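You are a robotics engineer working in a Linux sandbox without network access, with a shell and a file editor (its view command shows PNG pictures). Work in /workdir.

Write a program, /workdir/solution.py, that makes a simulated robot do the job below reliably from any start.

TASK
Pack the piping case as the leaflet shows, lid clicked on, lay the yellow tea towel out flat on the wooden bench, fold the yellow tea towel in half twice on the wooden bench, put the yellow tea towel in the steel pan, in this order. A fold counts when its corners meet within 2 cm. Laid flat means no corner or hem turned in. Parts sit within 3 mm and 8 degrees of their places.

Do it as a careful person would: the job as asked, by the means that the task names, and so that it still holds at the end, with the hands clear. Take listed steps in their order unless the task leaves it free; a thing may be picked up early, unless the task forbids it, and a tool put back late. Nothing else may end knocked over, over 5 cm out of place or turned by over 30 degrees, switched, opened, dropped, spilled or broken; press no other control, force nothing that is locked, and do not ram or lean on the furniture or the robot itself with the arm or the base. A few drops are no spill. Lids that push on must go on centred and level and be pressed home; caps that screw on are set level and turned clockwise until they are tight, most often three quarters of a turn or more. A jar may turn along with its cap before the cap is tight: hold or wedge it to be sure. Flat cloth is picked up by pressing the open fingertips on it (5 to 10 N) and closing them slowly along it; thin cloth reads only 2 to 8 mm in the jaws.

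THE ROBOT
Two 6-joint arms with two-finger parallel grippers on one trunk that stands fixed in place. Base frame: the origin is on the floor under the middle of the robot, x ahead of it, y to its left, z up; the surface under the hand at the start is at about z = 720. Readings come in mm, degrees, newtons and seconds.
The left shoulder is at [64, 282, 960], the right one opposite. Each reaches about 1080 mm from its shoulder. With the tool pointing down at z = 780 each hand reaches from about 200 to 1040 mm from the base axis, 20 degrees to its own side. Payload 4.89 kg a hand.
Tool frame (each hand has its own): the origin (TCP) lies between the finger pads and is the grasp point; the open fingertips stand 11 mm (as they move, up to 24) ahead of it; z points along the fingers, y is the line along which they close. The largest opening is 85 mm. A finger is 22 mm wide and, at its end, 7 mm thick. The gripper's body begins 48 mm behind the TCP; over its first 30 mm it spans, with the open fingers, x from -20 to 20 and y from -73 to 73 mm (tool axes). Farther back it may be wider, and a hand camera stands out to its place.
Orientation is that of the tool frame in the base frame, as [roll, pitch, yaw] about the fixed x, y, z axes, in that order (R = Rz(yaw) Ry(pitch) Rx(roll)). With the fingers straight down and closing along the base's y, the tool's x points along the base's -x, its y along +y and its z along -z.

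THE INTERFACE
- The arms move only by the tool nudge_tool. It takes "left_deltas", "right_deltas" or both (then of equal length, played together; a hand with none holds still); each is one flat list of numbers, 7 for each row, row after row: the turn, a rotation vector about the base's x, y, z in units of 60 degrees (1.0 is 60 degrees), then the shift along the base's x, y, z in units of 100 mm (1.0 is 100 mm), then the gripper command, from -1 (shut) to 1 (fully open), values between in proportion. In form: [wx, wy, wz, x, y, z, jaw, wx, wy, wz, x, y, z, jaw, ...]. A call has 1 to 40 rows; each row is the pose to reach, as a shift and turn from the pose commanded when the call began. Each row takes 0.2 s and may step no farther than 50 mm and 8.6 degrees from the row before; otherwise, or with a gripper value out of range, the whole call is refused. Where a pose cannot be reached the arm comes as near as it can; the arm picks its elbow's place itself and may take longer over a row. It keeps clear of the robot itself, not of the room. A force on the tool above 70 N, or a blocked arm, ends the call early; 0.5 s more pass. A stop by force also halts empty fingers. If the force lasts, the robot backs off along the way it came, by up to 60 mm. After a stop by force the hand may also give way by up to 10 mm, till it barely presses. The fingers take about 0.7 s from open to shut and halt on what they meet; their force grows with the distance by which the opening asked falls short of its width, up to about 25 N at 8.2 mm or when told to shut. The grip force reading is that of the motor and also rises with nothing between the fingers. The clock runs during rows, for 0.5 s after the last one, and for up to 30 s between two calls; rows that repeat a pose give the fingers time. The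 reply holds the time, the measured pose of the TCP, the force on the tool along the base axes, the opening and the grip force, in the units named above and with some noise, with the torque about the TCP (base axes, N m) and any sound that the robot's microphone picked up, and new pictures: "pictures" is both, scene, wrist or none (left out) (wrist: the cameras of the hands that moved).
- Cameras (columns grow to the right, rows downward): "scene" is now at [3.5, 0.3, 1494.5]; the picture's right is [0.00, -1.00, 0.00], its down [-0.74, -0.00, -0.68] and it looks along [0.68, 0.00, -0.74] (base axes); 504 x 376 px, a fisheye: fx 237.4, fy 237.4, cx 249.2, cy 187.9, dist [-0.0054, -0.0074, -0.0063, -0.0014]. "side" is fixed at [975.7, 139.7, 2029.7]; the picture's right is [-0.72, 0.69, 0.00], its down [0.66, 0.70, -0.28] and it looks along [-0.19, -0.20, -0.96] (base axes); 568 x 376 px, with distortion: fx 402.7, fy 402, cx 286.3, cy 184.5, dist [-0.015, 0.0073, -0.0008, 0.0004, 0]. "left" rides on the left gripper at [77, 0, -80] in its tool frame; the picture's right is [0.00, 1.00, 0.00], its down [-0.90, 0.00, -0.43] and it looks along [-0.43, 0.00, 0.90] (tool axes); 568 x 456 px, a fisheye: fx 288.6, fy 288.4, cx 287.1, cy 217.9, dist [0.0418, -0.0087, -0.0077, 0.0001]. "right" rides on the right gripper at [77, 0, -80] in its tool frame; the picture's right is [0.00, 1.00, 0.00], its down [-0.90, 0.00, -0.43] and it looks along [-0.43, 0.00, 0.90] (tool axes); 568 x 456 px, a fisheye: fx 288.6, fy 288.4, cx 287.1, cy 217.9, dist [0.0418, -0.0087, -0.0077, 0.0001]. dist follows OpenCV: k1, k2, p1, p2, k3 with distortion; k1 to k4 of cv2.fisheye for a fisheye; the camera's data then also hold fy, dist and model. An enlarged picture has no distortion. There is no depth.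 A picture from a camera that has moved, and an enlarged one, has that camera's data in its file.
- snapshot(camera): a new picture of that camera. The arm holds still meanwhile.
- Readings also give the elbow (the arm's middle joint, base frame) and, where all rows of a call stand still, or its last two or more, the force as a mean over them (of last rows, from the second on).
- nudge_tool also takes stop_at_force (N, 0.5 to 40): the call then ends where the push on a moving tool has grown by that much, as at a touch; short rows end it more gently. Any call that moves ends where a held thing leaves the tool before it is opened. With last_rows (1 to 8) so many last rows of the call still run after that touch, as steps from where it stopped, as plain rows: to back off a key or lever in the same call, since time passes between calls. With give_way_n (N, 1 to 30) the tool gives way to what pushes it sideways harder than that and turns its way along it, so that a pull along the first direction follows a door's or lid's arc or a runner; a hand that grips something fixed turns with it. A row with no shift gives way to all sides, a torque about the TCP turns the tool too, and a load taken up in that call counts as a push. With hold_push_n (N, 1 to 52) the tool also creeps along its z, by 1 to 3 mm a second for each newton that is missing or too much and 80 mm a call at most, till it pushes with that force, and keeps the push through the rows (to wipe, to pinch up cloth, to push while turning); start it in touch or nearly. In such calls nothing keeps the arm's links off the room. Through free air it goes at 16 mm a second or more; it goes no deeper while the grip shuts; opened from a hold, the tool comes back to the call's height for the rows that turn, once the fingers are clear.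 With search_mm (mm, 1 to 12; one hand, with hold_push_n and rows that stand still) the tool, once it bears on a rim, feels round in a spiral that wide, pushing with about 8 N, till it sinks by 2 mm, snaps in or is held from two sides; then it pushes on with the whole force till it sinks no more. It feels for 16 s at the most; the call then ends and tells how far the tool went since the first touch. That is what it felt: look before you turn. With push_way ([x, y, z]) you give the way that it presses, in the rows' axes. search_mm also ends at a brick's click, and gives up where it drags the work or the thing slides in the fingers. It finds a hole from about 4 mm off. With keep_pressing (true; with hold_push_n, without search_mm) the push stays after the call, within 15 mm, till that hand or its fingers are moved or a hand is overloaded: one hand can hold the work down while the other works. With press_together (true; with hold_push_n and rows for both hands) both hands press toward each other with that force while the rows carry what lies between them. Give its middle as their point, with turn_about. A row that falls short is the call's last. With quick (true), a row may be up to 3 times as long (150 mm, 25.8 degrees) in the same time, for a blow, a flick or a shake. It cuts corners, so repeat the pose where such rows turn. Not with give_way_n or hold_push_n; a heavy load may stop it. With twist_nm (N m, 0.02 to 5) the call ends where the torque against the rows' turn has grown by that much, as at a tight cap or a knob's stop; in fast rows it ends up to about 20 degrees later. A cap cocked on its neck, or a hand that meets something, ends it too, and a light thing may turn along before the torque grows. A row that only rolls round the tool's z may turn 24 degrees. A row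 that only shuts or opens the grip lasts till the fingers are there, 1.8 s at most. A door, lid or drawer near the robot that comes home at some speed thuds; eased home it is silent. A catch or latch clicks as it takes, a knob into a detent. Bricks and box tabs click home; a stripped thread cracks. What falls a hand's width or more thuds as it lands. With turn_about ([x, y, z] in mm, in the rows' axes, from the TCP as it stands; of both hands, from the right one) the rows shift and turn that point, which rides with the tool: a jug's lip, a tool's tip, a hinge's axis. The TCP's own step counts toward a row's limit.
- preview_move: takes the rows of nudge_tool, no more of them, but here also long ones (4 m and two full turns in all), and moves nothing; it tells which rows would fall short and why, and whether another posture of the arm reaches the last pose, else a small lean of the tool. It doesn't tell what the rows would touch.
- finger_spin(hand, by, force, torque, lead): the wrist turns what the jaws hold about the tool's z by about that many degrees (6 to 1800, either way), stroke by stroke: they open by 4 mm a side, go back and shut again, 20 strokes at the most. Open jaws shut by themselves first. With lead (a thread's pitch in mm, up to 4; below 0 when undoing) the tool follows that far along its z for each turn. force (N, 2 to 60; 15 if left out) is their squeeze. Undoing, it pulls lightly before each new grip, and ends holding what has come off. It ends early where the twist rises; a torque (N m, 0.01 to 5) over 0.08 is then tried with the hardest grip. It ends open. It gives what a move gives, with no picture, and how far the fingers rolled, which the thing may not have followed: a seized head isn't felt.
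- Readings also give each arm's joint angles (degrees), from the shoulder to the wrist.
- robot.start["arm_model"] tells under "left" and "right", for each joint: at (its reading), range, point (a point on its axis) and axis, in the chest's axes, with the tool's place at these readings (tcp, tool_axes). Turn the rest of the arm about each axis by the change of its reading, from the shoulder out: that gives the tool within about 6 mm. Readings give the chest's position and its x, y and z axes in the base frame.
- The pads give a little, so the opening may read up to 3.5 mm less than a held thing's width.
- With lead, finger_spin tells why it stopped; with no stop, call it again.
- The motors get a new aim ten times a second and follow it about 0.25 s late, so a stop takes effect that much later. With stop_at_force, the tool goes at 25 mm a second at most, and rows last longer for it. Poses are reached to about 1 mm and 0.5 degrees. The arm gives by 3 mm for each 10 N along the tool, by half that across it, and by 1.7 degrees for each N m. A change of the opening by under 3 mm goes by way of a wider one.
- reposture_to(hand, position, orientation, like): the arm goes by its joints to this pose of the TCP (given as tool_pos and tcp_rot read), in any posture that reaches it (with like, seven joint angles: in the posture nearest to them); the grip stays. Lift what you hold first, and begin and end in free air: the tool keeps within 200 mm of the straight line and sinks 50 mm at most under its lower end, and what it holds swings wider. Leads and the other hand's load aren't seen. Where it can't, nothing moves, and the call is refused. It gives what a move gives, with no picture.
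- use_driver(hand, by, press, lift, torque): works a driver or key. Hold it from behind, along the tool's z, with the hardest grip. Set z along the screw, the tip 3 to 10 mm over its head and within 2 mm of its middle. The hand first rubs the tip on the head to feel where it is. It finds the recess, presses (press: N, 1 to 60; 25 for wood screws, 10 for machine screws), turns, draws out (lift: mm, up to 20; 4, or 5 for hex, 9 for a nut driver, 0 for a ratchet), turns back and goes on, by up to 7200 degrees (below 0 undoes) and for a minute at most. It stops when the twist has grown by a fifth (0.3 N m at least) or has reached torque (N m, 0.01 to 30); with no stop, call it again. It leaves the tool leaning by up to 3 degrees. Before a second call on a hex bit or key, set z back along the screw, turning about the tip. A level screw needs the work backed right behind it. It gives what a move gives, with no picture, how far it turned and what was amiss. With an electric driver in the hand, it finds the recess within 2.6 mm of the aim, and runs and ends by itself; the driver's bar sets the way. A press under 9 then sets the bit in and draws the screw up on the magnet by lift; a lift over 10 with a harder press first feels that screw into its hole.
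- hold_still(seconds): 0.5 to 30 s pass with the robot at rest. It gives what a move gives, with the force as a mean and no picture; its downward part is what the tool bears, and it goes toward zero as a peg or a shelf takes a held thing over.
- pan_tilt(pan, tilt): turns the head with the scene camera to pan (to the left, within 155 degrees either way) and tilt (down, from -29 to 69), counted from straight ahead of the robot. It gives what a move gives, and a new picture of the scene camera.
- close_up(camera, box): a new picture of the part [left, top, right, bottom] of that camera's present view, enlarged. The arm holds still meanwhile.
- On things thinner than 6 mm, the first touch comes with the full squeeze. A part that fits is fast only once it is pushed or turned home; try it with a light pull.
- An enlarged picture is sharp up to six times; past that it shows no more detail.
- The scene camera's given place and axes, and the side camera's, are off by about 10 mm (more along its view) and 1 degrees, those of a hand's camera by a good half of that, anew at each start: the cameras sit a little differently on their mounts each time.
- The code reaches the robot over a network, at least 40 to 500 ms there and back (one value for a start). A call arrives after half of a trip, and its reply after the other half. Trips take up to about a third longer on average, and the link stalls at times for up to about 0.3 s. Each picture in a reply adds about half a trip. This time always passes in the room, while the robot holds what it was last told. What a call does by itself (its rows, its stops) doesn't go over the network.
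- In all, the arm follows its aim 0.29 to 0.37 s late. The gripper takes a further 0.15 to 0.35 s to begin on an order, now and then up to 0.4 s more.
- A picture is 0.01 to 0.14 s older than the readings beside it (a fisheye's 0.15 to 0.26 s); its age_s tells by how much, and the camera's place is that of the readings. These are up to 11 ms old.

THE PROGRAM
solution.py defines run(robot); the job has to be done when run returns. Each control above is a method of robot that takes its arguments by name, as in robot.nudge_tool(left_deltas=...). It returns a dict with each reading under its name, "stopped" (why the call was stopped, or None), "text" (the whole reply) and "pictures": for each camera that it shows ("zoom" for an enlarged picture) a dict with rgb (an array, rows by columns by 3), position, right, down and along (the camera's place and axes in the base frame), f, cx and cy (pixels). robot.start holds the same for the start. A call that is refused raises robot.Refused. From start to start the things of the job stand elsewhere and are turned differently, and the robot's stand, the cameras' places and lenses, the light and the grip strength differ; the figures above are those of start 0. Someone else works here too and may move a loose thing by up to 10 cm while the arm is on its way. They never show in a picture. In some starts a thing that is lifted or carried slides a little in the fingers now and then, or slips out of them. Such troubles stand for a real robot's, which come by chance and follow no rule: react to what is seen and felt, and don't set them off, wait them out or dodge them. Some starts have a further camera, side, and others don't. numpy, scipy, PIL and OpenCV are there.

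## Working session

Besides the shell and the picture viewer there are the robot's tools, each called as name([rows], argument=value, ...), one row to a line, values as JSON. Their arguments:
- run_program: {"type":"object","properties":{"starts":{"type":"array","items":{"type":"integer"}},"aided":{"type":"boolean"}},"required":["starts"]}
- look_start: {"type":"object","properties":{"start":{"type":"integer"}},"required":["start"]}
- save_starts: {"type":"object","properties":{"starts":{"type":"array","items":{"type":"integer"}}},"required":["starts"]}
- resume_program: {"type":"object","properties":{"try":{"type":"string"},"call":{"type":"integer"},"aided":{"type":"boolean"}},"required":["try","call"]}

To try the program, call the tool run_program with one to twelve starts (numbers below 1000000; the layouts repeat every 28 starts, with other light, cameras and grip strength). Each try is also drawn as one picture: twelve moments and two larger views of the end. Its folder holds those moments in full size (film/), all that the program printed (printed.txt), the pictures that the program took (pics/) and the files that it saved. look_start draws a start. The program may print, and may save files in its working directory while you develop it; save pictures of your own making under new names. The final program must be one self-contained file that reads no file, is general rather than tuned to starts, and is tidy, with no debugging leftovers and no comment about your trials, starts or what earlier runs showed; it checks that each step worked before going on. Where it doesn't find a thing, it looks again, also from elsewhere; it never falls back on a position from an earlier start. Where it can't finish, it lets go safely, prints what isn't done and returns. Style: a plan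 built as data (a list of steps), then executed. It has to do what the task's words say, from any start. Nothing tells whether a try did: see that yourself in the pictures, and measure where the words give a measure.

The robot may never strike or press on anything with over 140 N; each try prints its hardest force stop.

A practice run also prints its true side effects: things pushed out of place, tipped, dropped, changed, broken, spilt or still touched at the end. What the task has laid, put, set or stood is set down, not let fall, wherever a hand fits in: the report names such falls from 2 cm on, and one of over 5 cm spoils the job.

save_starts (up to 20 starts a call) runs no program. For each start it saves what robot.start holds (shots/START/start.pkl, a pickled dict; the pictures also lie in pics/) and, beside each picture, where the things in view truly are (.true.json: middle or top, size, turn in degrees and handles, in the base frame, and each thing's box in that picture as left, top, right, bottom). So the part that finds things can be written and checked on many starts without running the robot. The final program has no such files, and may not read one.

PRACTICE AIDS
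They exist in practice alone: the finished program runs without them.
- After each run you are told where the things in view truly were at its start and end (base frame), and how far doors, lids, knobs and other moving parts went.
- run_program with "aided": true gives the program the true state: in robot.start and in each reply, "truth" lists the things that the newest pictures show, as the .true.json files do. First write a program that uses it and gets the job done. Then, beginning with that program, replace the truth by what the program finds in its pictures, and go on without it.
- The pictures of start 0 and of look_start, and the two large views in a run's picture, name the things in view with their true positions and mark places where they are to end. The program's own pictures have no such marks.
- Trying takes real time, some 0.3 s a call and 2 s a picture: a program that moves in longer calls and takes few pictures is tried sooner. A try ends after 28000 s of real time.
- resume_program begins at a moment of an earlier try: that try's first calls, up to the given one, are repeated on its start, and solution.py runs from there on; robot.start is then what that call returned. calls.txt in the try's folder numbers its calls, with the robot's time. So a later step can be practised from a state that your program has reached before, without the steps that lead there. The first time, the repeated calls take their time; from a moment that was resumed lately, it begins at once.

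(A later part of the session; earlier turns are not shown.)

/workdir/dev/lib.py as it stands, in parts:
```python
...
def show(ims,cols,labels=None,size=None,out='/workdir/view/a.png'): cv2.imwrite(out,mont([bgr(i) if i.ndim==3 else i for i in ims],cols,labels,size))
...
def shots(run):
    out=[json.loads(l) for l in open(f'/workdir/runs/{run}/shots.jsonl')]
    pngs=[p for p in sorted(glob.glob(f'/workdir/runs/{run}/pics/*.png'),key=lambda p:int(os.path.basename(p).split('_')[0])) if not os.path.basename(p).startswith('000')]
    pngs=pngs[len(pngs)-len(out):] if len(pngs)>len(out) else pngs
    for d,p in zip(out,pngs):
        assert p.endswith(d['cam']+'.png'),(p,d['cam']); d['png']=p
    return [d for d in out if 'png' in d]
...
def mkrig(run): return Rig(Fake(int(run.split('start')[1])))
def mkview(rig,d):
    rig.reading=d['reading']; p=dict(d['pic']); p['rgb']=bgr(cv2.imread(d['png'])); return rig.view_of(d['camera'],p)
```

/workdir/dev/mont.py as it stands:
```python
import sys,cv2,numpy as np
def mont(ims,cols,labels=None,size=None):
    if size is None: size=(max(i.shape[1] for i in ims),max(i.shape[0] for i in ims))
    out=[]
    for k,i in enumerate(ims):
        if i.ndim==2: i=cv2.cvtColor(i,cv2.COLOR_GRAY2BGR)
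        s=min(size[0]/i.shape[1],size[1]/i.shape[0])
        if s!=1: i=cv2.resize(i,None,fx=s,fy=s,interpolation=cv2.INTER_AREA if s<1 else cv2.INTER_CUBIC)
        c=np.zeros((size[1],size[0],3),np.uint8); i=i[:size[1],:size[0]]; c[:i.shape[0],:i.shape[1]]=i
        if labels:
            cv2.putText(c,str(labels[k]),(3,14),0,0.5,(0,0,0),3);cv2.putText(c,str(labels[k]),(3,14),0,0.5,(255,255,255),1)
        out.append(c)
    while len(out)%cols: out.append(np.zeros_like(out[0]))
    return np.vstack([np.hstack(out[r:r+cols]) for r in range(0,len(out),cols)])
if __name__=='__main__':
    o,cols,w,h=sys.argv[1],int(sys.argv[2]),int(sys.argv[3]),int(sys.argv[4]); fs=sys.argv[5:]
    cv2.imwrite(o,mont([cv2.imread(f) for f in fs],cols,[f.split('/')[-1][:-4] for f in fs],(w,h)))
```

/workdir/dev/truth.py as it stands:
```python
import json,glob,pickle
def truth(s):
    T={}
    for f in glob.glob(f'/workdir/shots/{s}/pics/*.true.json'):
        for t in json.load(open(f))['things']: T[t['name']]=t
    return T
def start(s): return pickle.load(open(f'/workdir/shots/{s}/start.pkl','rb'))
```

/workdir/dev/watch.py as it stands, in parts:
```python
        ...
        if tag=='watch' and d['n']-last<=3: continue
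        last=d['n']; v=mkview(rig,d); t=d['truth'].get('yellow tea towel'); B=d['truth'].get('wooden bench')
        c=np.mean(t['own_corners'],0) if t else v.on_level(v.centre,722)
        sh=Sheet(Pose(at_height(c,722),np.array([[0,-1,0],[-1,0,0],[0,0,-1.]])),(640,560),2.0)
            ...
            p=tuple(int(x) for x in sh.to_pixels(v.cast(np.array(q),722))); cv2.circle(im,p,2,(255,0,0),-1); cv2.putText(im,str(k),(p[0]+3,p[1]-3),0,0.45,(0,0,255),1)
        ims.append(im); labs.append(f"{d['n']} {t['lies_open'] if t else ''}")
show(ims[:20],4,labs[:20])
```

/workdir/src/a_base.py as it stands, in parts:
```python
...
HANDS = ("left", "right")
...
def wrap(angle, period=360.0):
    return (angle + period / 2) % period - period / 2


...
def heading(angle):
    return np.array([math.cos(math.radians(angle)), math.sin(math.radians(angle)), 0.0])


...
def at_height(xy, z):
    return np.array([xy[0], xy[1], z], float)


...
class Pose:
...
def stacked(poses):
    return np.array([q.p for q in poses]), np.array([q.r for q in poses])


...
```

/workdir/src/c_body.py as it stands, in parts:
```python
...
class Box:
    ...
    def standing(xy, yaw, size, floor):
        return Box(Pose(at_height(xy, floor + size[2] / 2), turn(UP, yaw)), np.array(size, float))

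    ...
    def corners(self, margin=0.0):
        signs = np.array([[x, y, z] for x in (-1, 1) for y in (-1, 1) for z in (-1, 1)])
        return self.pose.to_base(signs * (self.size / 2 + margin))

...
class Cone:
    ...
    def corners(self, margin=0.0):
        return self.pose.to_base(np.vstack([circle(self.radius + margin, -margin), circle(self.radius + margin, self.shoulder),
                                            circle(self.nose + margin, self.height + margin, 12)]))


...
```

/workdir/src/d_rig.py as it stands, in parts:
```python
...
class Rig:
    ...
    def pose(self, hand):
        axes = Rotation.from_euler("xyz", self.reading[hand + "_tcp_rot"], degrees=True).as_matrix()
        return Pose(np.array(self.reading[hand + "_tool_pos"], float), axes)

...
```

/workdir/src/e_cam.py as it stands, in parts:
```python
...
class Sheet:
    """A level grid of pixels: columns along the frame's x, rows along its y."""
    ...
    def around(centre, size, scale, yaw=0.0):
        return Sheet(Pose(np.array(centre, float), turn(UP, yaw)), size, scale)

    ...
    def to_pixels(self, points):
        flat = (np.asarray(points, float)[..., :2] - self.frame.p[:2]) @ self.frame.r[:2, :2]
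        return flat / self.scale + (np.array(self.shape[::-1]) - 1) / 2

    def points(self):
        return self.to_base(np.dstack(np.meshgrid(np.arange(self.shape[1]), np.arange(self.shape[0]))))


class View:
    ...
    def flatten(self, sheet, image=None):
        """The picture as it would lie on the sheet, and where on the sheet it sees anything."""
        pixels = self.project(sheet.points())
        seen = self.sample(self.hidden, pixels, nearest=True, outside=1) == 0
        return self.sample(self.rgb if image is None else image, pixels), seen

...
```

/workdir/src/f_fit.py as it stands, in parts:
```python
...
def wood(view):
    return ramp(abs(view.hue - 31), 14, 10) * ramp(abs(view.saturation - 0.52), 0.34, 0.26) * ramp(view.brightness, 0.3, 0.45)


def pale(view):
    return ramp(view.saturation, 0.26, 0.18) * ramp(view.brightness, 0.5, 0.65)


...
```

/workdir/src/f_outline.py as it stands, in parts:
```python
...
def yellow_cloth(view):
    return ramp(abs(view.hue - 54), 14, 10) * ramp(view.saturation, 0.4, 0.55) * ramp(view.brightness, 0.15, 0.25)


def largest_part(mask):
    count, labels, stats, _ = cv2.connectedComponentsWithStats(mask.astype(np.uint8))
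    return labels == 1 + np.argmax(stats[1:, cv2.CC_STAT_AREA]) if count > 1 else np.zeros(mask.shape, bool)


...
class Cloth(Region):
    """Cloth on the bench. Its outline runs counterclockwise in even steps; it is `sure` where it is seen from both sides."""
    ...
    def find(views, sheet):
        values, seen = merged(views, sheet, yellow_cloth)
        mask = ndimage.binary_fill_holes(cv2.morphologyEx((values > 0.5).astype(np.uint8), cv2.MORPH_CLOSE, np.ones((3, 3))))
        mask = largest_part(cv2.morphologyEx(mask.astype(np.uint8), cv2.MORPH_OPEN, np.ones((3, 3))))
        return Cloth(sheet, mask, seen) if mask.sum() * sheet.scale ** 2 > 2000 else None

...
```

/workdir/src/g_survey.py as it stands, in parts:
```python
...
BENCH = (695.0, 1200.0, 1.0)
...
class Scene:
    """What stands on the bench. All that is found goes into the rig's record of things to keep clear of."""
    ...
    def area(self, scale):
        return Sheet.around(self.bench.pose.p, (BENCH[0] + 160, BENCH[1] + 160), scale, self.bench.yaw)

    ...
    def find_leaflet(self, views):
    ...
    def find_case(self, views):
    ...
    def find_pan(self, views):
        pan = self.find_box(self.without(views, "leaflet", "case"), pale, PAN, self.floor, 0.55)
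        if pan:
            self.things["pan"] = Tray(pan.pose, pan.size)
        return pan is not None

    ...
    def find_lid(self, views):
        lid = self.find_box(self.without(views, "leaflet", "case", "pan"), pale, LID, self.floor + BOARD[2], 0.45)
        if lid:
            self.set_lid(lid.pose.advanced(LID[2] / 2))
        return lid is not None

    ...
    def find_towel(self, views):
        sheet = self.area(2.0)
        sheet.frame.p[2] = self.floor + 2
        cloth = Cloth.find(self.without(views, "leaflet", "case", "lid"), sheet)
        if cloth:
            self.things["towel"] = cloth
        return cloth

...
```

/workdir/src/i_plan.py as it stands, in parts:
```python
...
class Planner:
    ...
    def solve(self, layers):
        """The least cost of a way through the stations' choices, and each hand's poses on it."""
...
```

View /workdir/view/a.png

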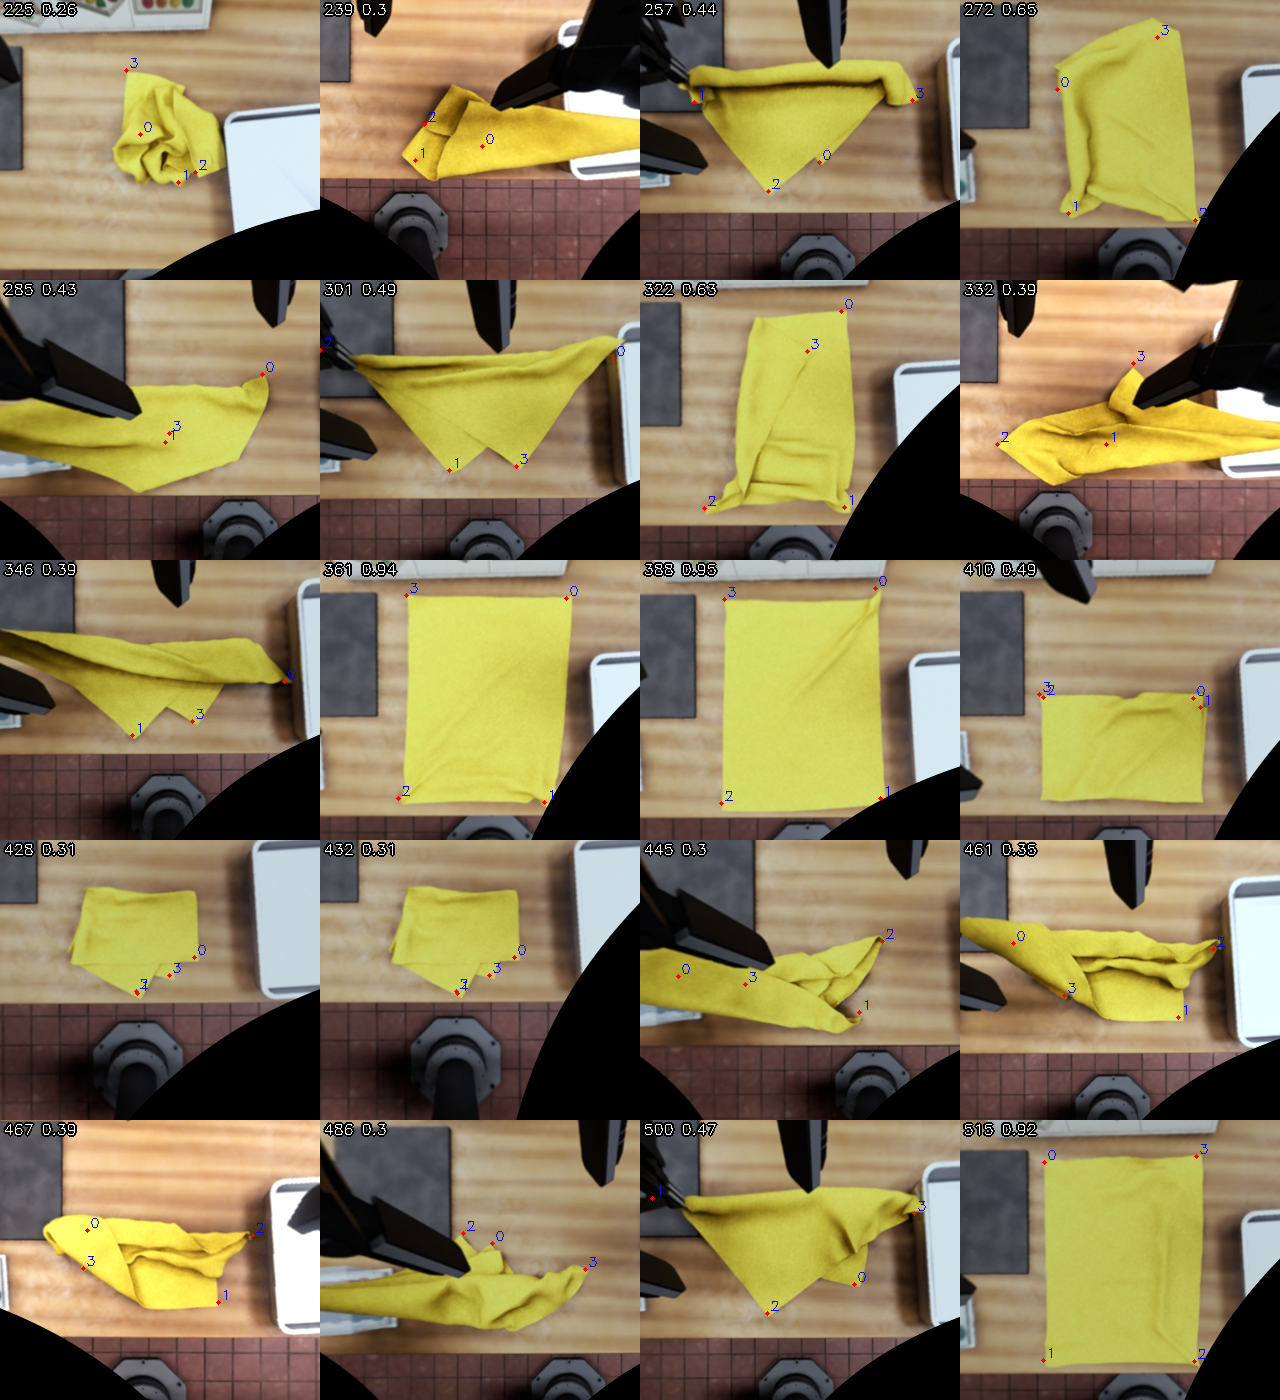

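```bash
cd /workdir; ls runs/023_start41/film | head -20; grep -nE "leant|MISSED|PLAN blue" runs/023_start41/log.txt | head -8 | cut -c1-330; tail -5 runs/023_start48/log.txt | cut -c1-200; cat dev/t_sur.py | cut -c1-240; python dev/mont.py view/a.png 4 420 290 shots/{13,20,7,21,8,9,2,26,1,4,16,22}/pics/000_scene.png
```

```text
00_0s.png
01_25s.png
02_54s.png
03_95s.png
04_124s.png
05_160s.png
06_203s.png
07_258s.png
08_325s.png
09_435s.png
10_547s.png
11_652s.png
129:PLAN blue left 63 [ 0.67 -0.62 -0.41] None None
133:#106 t195 r364 nudge  l8 [720.7, 360.7, 766.1] F[-0.7, 0.1, 0.0] w36.9 g0.0 stopped in row 8 (left hand): the arm was blocked (forearm o the left forearm leant on something, up to 71 N: hardest press of base, trunk or arm so far:70 N stops so far:1
134:MISSED Blocked('stopped in row 8 (left hand): the arm was blocked (forearm on something outside); the commanded pose is now the measured one')
157:PLAN blue left 124 [ 0.68 -0.62 -0.41] None None
161:#132 t247 r450 nudge  l8 [720.9, 359.5, 766.9] F[0.4, 0.0, -0.8] w37.6 g0.0 stopped in row 8 (left hand): the arm was blocked (forearm o the left forearm leant on something, up to 112 N: hardest press of base, trunk or arm so far:110 N stops so far:2
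162:MISSED Blocked('stopped in row 8 (left hand): the arm was blocked (forearm on something outside); the commanded pose is now the measured one')
185:PLAN blue left 184 [ 0.68 -0.61 -0.41] None None
189:#158 t299 r531 nudge  l8 [720.3, 358.9, 768.3] F[0.3, 0.5, 0.3] w37.6 g0.1 stopped in row 8 (left hand): the arm was blocked (forearm o the left forearm leant on something, up to 98 N: hardest press of base, trunk or arm so far:110 N stops so far:3
#41 t0 r153 snaps left  taken:
#42 t91 r158 nudge  l14 [938.4, 483.3, 1049.8] F[0.4, 1.0, -0.6] w85.1 g0.1 
#43 t0 r160 snaps left  taken:
FAILED Failed('the case, its lid, the leaflet, the towel and the pan were not all found')
#44 t98 r170 nudge  l22 [389.5, 588.2, 1129.8] F[-0.6, 0.1, -0.2] w85.1 g0.1 
exec(open('/workdir/dev/lib.py').read())
np.set_printoptions(suppress=True,linewidth=200,precision=1)
def err(box,t,period=180,off=0):
    c=t.get('centre',t.get('top')); return f"{box.pose.p[0]-c[0]:.0f},{box.pose.p[1]-c[1]:.0f},{wrap(box.yaw-t['yaw']-off,period):.1f}"
if sys.argv[1]=='bench':
  for s in range(28):
    rig=mkrig(f'x_start{s}'); sc=Scene(rig); st=start(s); t=time.time()
    V=[rig.view_of(c,st['pictures'][c]) for c in('scene','left','right')]
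    ok=sc.find_bench(V); print(s,ok and err(sc.bench,truth(s)['wooden bench'],180,90),ok and round(sc.bench.yaw),end=' | ')
  print(time.time()-t)
else:
  for s in map(int,sys.argv[1:]):
    r=f'010_start{s}'; S=shots(r); rig=mkrig(r); sc=Scene(rig); st=start(s); T=truth(s); T.update(S[-1]['truth']); t=time.time()
    sc.find_bench([rig.view_of(c,st['pictures'][c]) for c in('scene','left','right')])
    V=[mkview(rig,d) for d in S if d['tag'].startswith('survey')]
    sc.refine_bench(V); o=[s,'bench',err(sc.bench,T['wooden bench'],180,90)]
    o+=['case',sc.find_case(V) and err(sc.things['case'],T['piping case'],360),sc.find_pan(V)]
    o+=['leaf',sc.find_leaflet(V)]; L=T.get('piping case leaflet')
    if L: b=sc.things["leaflet's back"]; o+=[np.round(b.pose.to_base([35-96.5,0,0])[:2]-L['centre'][:2]),round(wrap(b.yaw-L['yaw']-90,180),1)]
    C=[mkview(rig,d) for d in S if d['tag'].startswith('case') and d['cam']!='zoom']; hands=tuple(h for h in HANDS if any(v.camera==h for v in C))
    f=sc.fit_case(C+[v for v in V if v.sees(sc.case.p[None])[0]],hands); sc.set_case(f.values[:3])
    for k,h in enumerate(hands): rig.mounts[h]=f.values[3+6*k:9+6*k]
    o+=[err(sc.things['case'],T['piping case'],360),round(f.agreement,2)]; sc.name_pegs(C); o+=[list(sc.pegs)==['teal','blue','purple','pink','brown','red','orange','yellow','green']]
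    V=[mkview(rig,d) for d in S if d['tag'].startswith('survey')]
    o+=['pan',sc.find_pan(V) and err(sc.things['pan'],T['towel pan']),'lid',sc.find_lid(V) and err(sc.things['lid'],T['case lid']),'board',sc.find_board(V) and err(sc.things['board'],T['black pastry board']),sc.find_towel(V)]
    t1=time.time(); o+=['missing',sc.find_tips(V)]
    for c in COLOURS:
        if c in sc.things and dist(sc.things[c].middle,T[c+' piping tip']['centre'])>3: tp=sc.things[c]; tt=T[c+' piping tip']; o+=[f"{c[:3]} {dist(tp.middle,tt['centre']):.1f}"+('' if abs(math.degrees(math.acos(tp.axis[2]))-tt['tilt'])<20 
    o+=[f'{t1-t:.0f}s {time.time()-t1:.0f}s close']
    for d in S:
        if d['tag'] in COLOURS and d['cam']!='zoom':
            tt=T[d['tag']+' piping tip']; tp,q=sc.measure_tip([mkview(rig,d)],d['tag'],np.array(tt['centre'])+[7,-5,0],25.,sc.things.get(d['tag']))
            if not tp or dist(tp.middle,tt['centre'])>1.6 or q<.6: o+=[f"{d['tag'][:3]} {dist(tp.middle,tt['centre']):.1f}/{q:.2f}"+(f" tilt{math.degrees(math.acos(tp.axis[2])):.0f}" if tt['tilt']>9 or tp.axis[2]<.9 else '') if tp else d['t
    print(*o)
```

View /workdir/view/a.png

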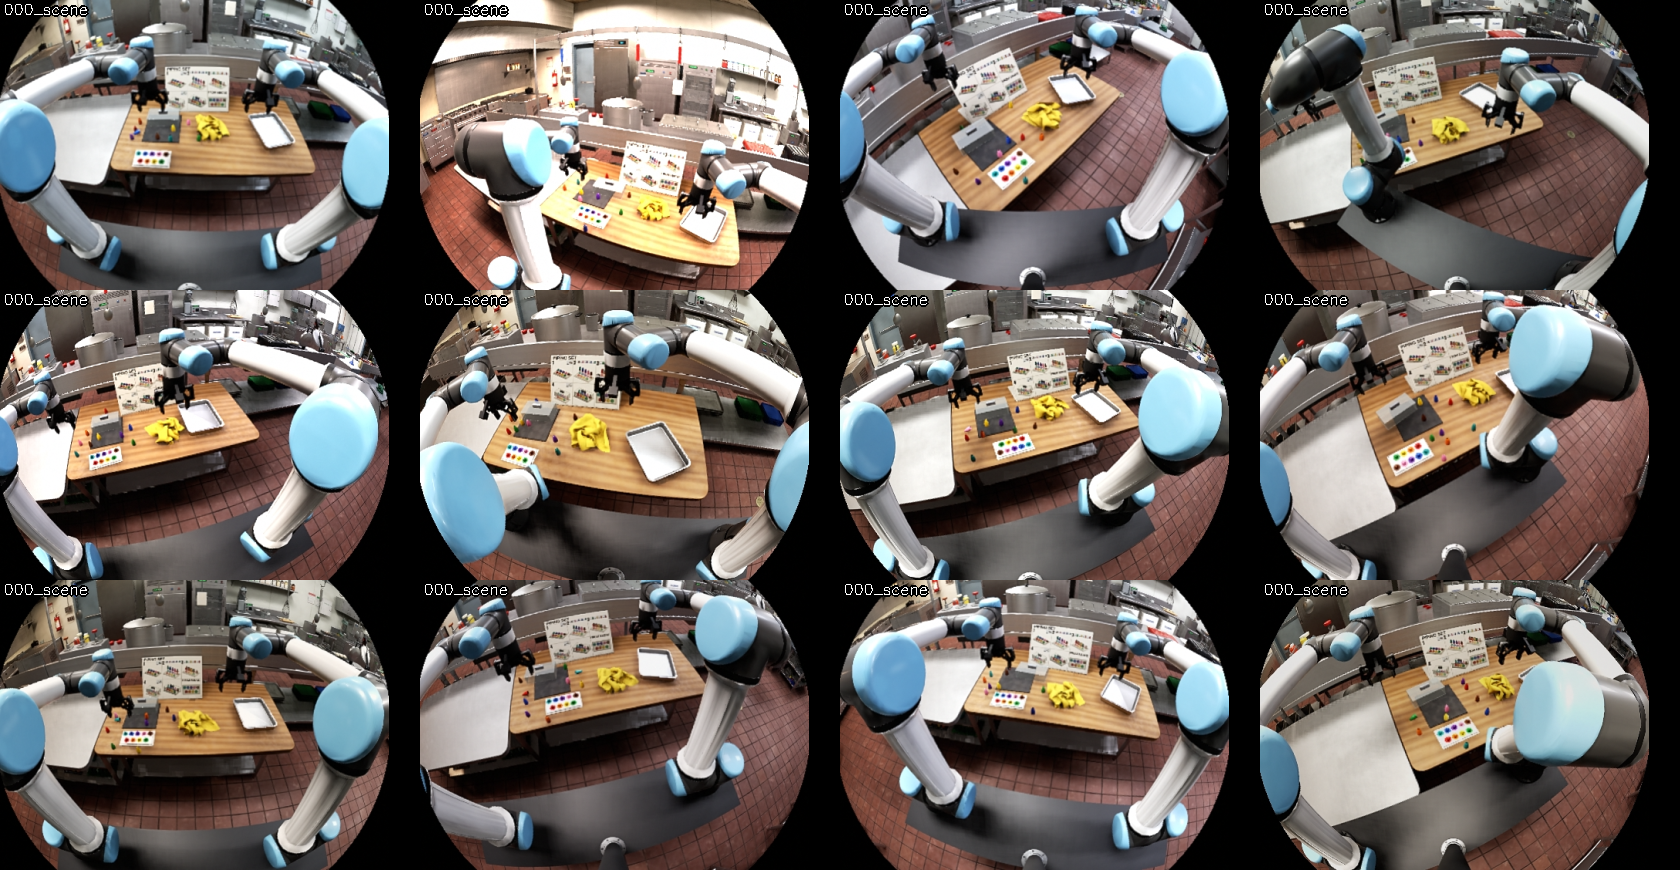

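```bash
cd /workdir && cat > /tmp/a.py <<'E'
def log(*a): pass
exec(open('/workdir/dev/lib.py').read())
np.set_printoptions(suppress=True,linewidth=200,precision=0)
rig=mkrig('023_start41'); S=shots('023_start41'); d=[d for d in S if d['n']==104][0]; rig.reading=d['reading']
P=rig.pose('left'); P=Pose(np.array([720.7,360.7,766.1]),P.r)
print(rig.arms['left'].solve(*stacked([P])))
T=d['truth']; print({k:(v.get('centre',v.get('top')),v.get('size'),v.get('yaw')) for k,v in T.items() if 'tip' not in k and 'towel' not in k})
r='023_start48'; S=shots(r); rig=mkrig(r); sc=Scene(rig); T=S[-1]['truth']; st=start(20)
B=T['wooden bench']; sc.bench=Box.standing(B['top'],wrap(B['yaw']-90,180),BENCH,719)
V=[mkview(rig,d) for d in S if d['cam'] in HANDS]
print(len(V),[(d['n']) for d in S]); V6=V[:6]
print(sc.find_case(V6),sc.find_pan(V6),sc.find_leaflet(V6),sc.find_lid(V6),sc.find_towel(V6))
sh=sc.area(2.5)
show([v.rgb for v in V[:6]],3,None,(420,337))
E
python /tmp/a.py
```

```text
(array([[-26.,  58., 115., 213.,  32., 135.]]), array([ True]), array([[[ 118.,  299.,  960.],
        [ 442.,  454., 1187.],
        [ 384.,  575., 1187.],
        [ 430.,  597.,  799.],
        [ 488.,  476.,  799.],
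        [ 557.,  509.,  864.]]]))
{'piping case': ([552.0, 222.0, 736.0], [200.0, 112.0, 32.0], -89.0), 'case lid': ([848.0, 195.0, 769.0], [194.0, 106.0, 83.0], -90.0), 'wooden bench': ([821.0, -140.0, 720.0], [1180.0, 675.0], 90.0), 'black pastry board': ([788.0, 195.0, 724.0], [220.0, 240.0, 8.0], -90.0), 'steel pan': ([787.0, -484.0, 740.0], [215.0, 275.0, 40.0], -76.0), 'piping case leaflet': ([1045.0, -9.0, 853.0], [420.0, 193.0, 265.0], -87.0)}
18 [4, 6, 9, 11, 13, 15, 18, 20, 23, 25, 27, 29, 32, 34, 37, 39, 41, 43]
True False True True <__main__.Cloth object at 0x7f65e2fecec0>
```

View /workdir/view/a.png

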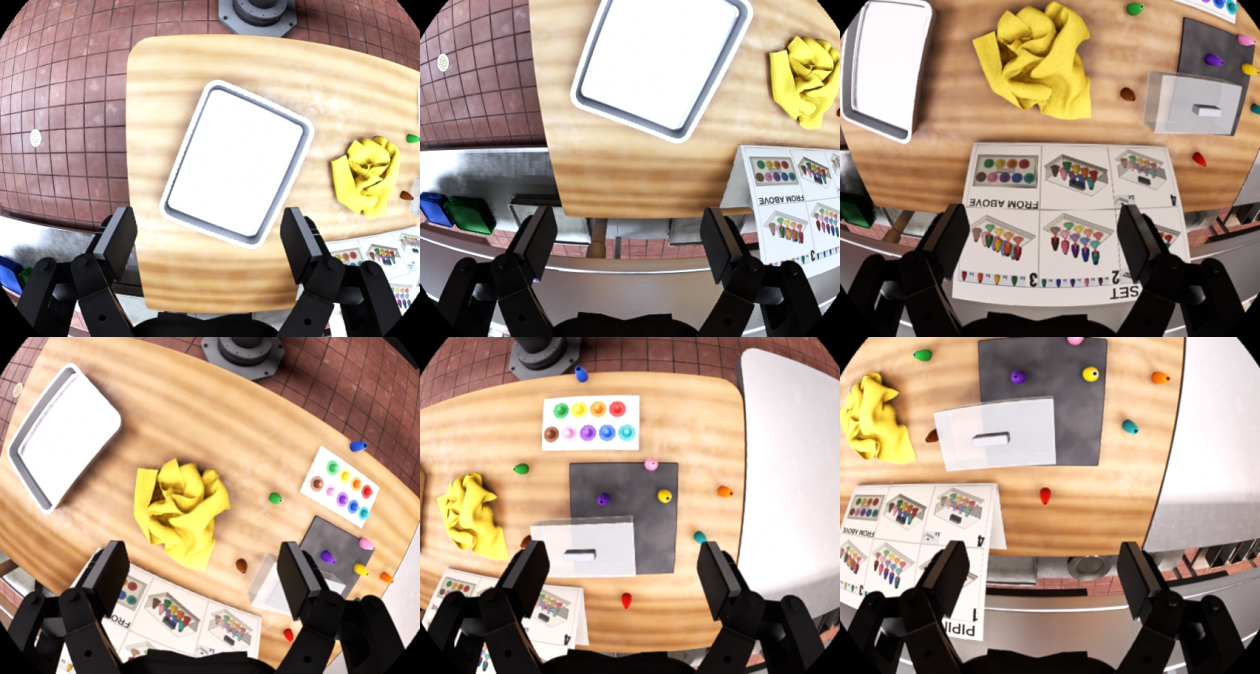

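```bash
cd /workdir
grep -h "span" runs/023_start{31,47}/log.txt | tr '\n' ';'; echo; grep -B3 -h "span" runs/023_start31/log.txt | grep nudge | sed -n 3,12p | cut -c1-230
```

```text
  span 435 expected 429;  span 225 expected 251;  span 448 expected 429;  span 221 expected 251;  span 479 expected 429;  span 266 expected 251;  span 255 expected 251;  span 401 expected 429;  span 391 expected 429;  span 226 expected 251;  span 234 expected 251;  span 196 expected 251;  span 470 expected 429;  span 233 expected 251;  span 477 expected 429;  span 240 expected 251;  span 251 expected 251;  span 245 expected 251;  span 407 expected 429;  span 471 expected 429;  span 243 expected 251;  span 249 expected 251;  span 218 expected 251;  span 211 expected 251;  span 467 expected 429;  span 337 expected 429;  span 376 expected 429;  span 135 expected 251;  span 201 expected 429;
#251 t498 r1029 nudge  l23 [460.8, 227.4, 999.3] F[-0.1, -1.7, 0.4] w1.9 g26.7 r23 [458.8, -207.2, 1001.3] F[0.2, 2.6, 0.1] w2.3 g26.9 stopped in row 17 (left hand): the force on the tool changed
#263 t529 r1134 nudge  r1 [595.7, 97.8, 746.9] F[0.1, -0.6, 6.8] w2.9 g20.9 
#264 t534 r1154 nudge  l24 [971.7, 98.0, 1146.4] F[0.23, -0.18, 0.01] w1.9 g26.6 r24 [970.2, -118.8, 1145.0] F[0.16, 0.27, -0.1] w2.9 g21.6 
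#265 t536 r1160 nudge  l17 [971.2, 109.5, 1147.2] F[0.2, -1.2, -0.4] w1.9 g26.6 r17 [969.6, -129.9, 1144.2] F[0.9, 0.4, 0.2] w2.9 g21.3 stopped in row 7 (right hand): the force on the tool changed
#293 t616 r1348 nudge  r1 [718.4, -63.3, 745.4] F[-0.05, 0.69, 2.87] w3.0 g27.0 
#294 t620 r1371 nudge  l19 [460.5, 210.1, 1001.7] F[-0.08, -0.34, -0.06] w3.1 g22.1 r19 [457.0, -190.1, 1001.3] F[-0.26, 0.09, -0.06] w3.0 g26.1 
#295 t623 r1383 nudge  l14 [460.9, 234.4, 1001.2] F[-0.3, -2.2, 0.5] w3.1 g21.8 r14 [457.3, -213.2, 999.6] F[-0.6, 1.6, 0.3] w3.0 g26.7 stopped in row 11 (left hand): the force on the tool changed
#313 t676 r1585 nudge  r1 [604.3, 72.1, 746.1] F[1.08, 1.23, 0.8] w3.7 g2.2 
#314 t682 r1612 nudge  l24 [972.9, 104.6, 1147.1] F[0.12, -0.69, -0.09] w3.1 g22.0 r24 [971.6, -126.4, 1149.2] F[0.37, 0.6, 0.03] w1.8 g26.0 
#315 t683 r1617 nudge  l15 [971.9, 106.5, 1146.8] F[0.3, -1.3, 0.3] w3.1 g21.8 r15 [971.0, -128.3, 1149.3] F[0.9, 1.0, -1.1] w1.8 g26.9 stopped in row 3 (left hand): the force on the tool changed 
```

```bash
cd /workdir && cat > /tmp/a.py <<'E'
def log(*a): pass
exec(open('/workdir/dev/lib.py').read())
def creases(view):
    grey = np.log(cv2.GaussianBlur(view.rgb.mean(2).astype(np.float32), (0, 0), 1.0) + 10)
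    return np.hypot(*np.gradient(grey))
ims=[];labs=[]
for run,ns in (('023_start31',(225,257,301,346,500,272,322,361,388,515)),('023_start47',None)):
    rig=mkrig(run); last=-9
    for d in shots(run):
        if d['tag']=='watch' and (d['n'] in ns if ns else d['n']-last>3):
            last=d['n']; v=mkview(rig,d); t=d['truth']['yellow tea towel']; c=np.mean(t['own_corners'],0)
            sh=Sheet(Pose(at_height(c,722),np.array([[0,-1,0],[-1,0,0],[0,0,-1.]])),(560,500),2.0)
            cl=Cloth.find([v],Sheet.around(at_height(c,722),(700,700),2.0))
            if cl is None: continue
            m,seen=v.flatten(sh,creases(v)); y=v.flatten(sh,yellow_cloth(v).astype(np.float32))[0]>.5
            im=cv2.cvtColor(np.uint8(np.clip(m*y*255/0.04,0,255)),cv2.COLOR_GRAY2RGB)
            M=v.flatten(cl.sheet,creases(v))[0]; P=cl.sheet.points()
            for k in cl.corners():
                a=(np.linalg.norm(P-(k.point-heading(k.yaw)*45),axis=-1)<36)&(cl.gaps<-6)
                p=tuple(int(x) for x in sh.to_pixels(k.point)); cv2.putText(im,f'{k.flaw:.1f}/{1000*M[a].mean():.0f}' if a.any() else '',(max(p[0]-25,0),max(p[1],24)),0,0.42,(0,255,0),1)
            ims.append(im); labs.append(f"{d['n']}")
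show(ims[:20],5,labs[:20])
E
python /tmp/a.py
```

```text
(no output)
```

View /workdir/view/a.png

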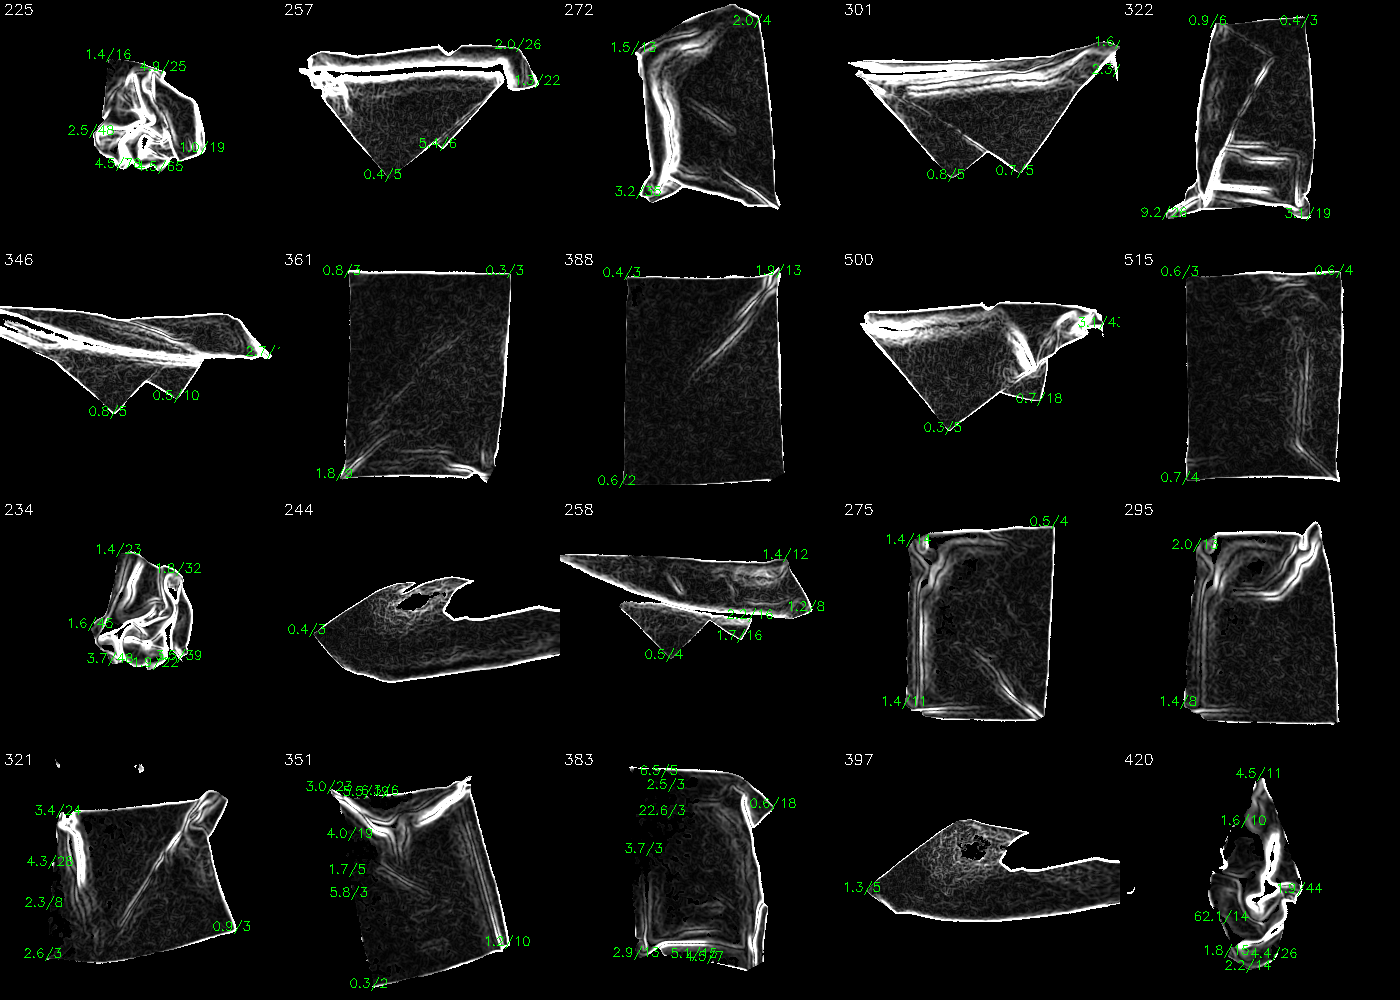

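```bash
cd /workdir && cat > /tmp/a.py <<'E'
def log(*a): pass
exec(open('/workdir/dev/lib.py').read())
def yel(view):
    r,g,b=cv2.split(view.rgb.astype(np.float32)); return (2*g-r-b)/(g+25)
ims=[];labs=[]
for run,ns in (('023_start47',(321,383,244)),('023_start48',(4,9)),('023_start31',(332,)),('023_start28',None),('023_start39',None),('023_start43',None),('023_start53',None)):
    rig=mkrig(run)
    for d in shots(run):
        if (d['n'] in ns if ns else d['tag']=='watch'):
            v=mkview(rig,d); y=yel(v)
            im=cv2.applyColorMap(np.uint8(np.clip(y/0.8,0,1)*255),cv2.COLORMAP_JET)[...,::-1]
            old=yellow_cloth(v)>.5; tim=(wood(v)>.9)&~(cv2.dilate(old.astype(np.uint8),np.ones((9,9)))>0)
            fill=cv2.erode(ndimage.binary_fill_holes(largest_part(y>.25)).astype(np.uint8),np.ones((5,5)))>0
            print(run[-2:],d['n'],'wood',np.round(np.percentile(y[tim],[50,99,99.9]),2),'cloth',np.round(np.percentile(y[fill],[.5,5,50]),2),'hue',np.round(np.percentile(v.hue[fill],[1,50,99])),'sat',np.round(np.percentile(v.saturation[fill],[1,50]),2))
            if ns and len(ims)<12: ims+=[v.rgb,im]
            if not ns: break
show(ims,6,None,(250,200))
E
python /tmp/a.py
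```

```text
47 244 wood [0.06 0.15 0.18] cloth [0.34 0.42 0.55] hue [40. 54. 60.] sat [0.62 0.71]
47 321 wood [0.05 0.11 0.12] cloth [0.4  0.42 0.47] hue [47. 57. 59.] sat [0.45 0.56]
47 383 wood [0.05 0.14 0.16] cloth [0.39 0.41 0.48] hue [48. 60. 61.] sat [0.43 0.53]
48 4 wood [0.06 0.1  0.11] cloth [0.27 0.32 0.45] hue [40. 60. 61.] sat [0.31 0.53]
48 9 wood [-0.05  0.05  0.26] cloth [0.11 0.32 0.44] hue [34. 49. 54.] sat [0.58 0.7 ]
31 332 wood [-0.01  0.07  0.09] cloth [0.27 0.38 0.48] hue [39. 48. 56.] sat [0.65 0.75]
28 232 wood [0.02 0.09 0.1 ] cloth [0.26 0.44 0.49] hue [40. 50. 58.] sat [0.58 0.7 ]
39 153 wood [0.04 0.12 0.14] cloth [0.36 0.4  0.5 ] hue [41. 58. 60.] sat [0.41 0.62]
43 170 wood [0.05 0.11 0.12] cloth [0.34 0.44 0.48] hue [41. 51. 56.] sat [0.59 0.7 ]
53 117 wood [0.03 0.12 0.13] cloth [0.38 0.45 0.51] hue [43. 51. 54.] sat [0.66 0.75]
```

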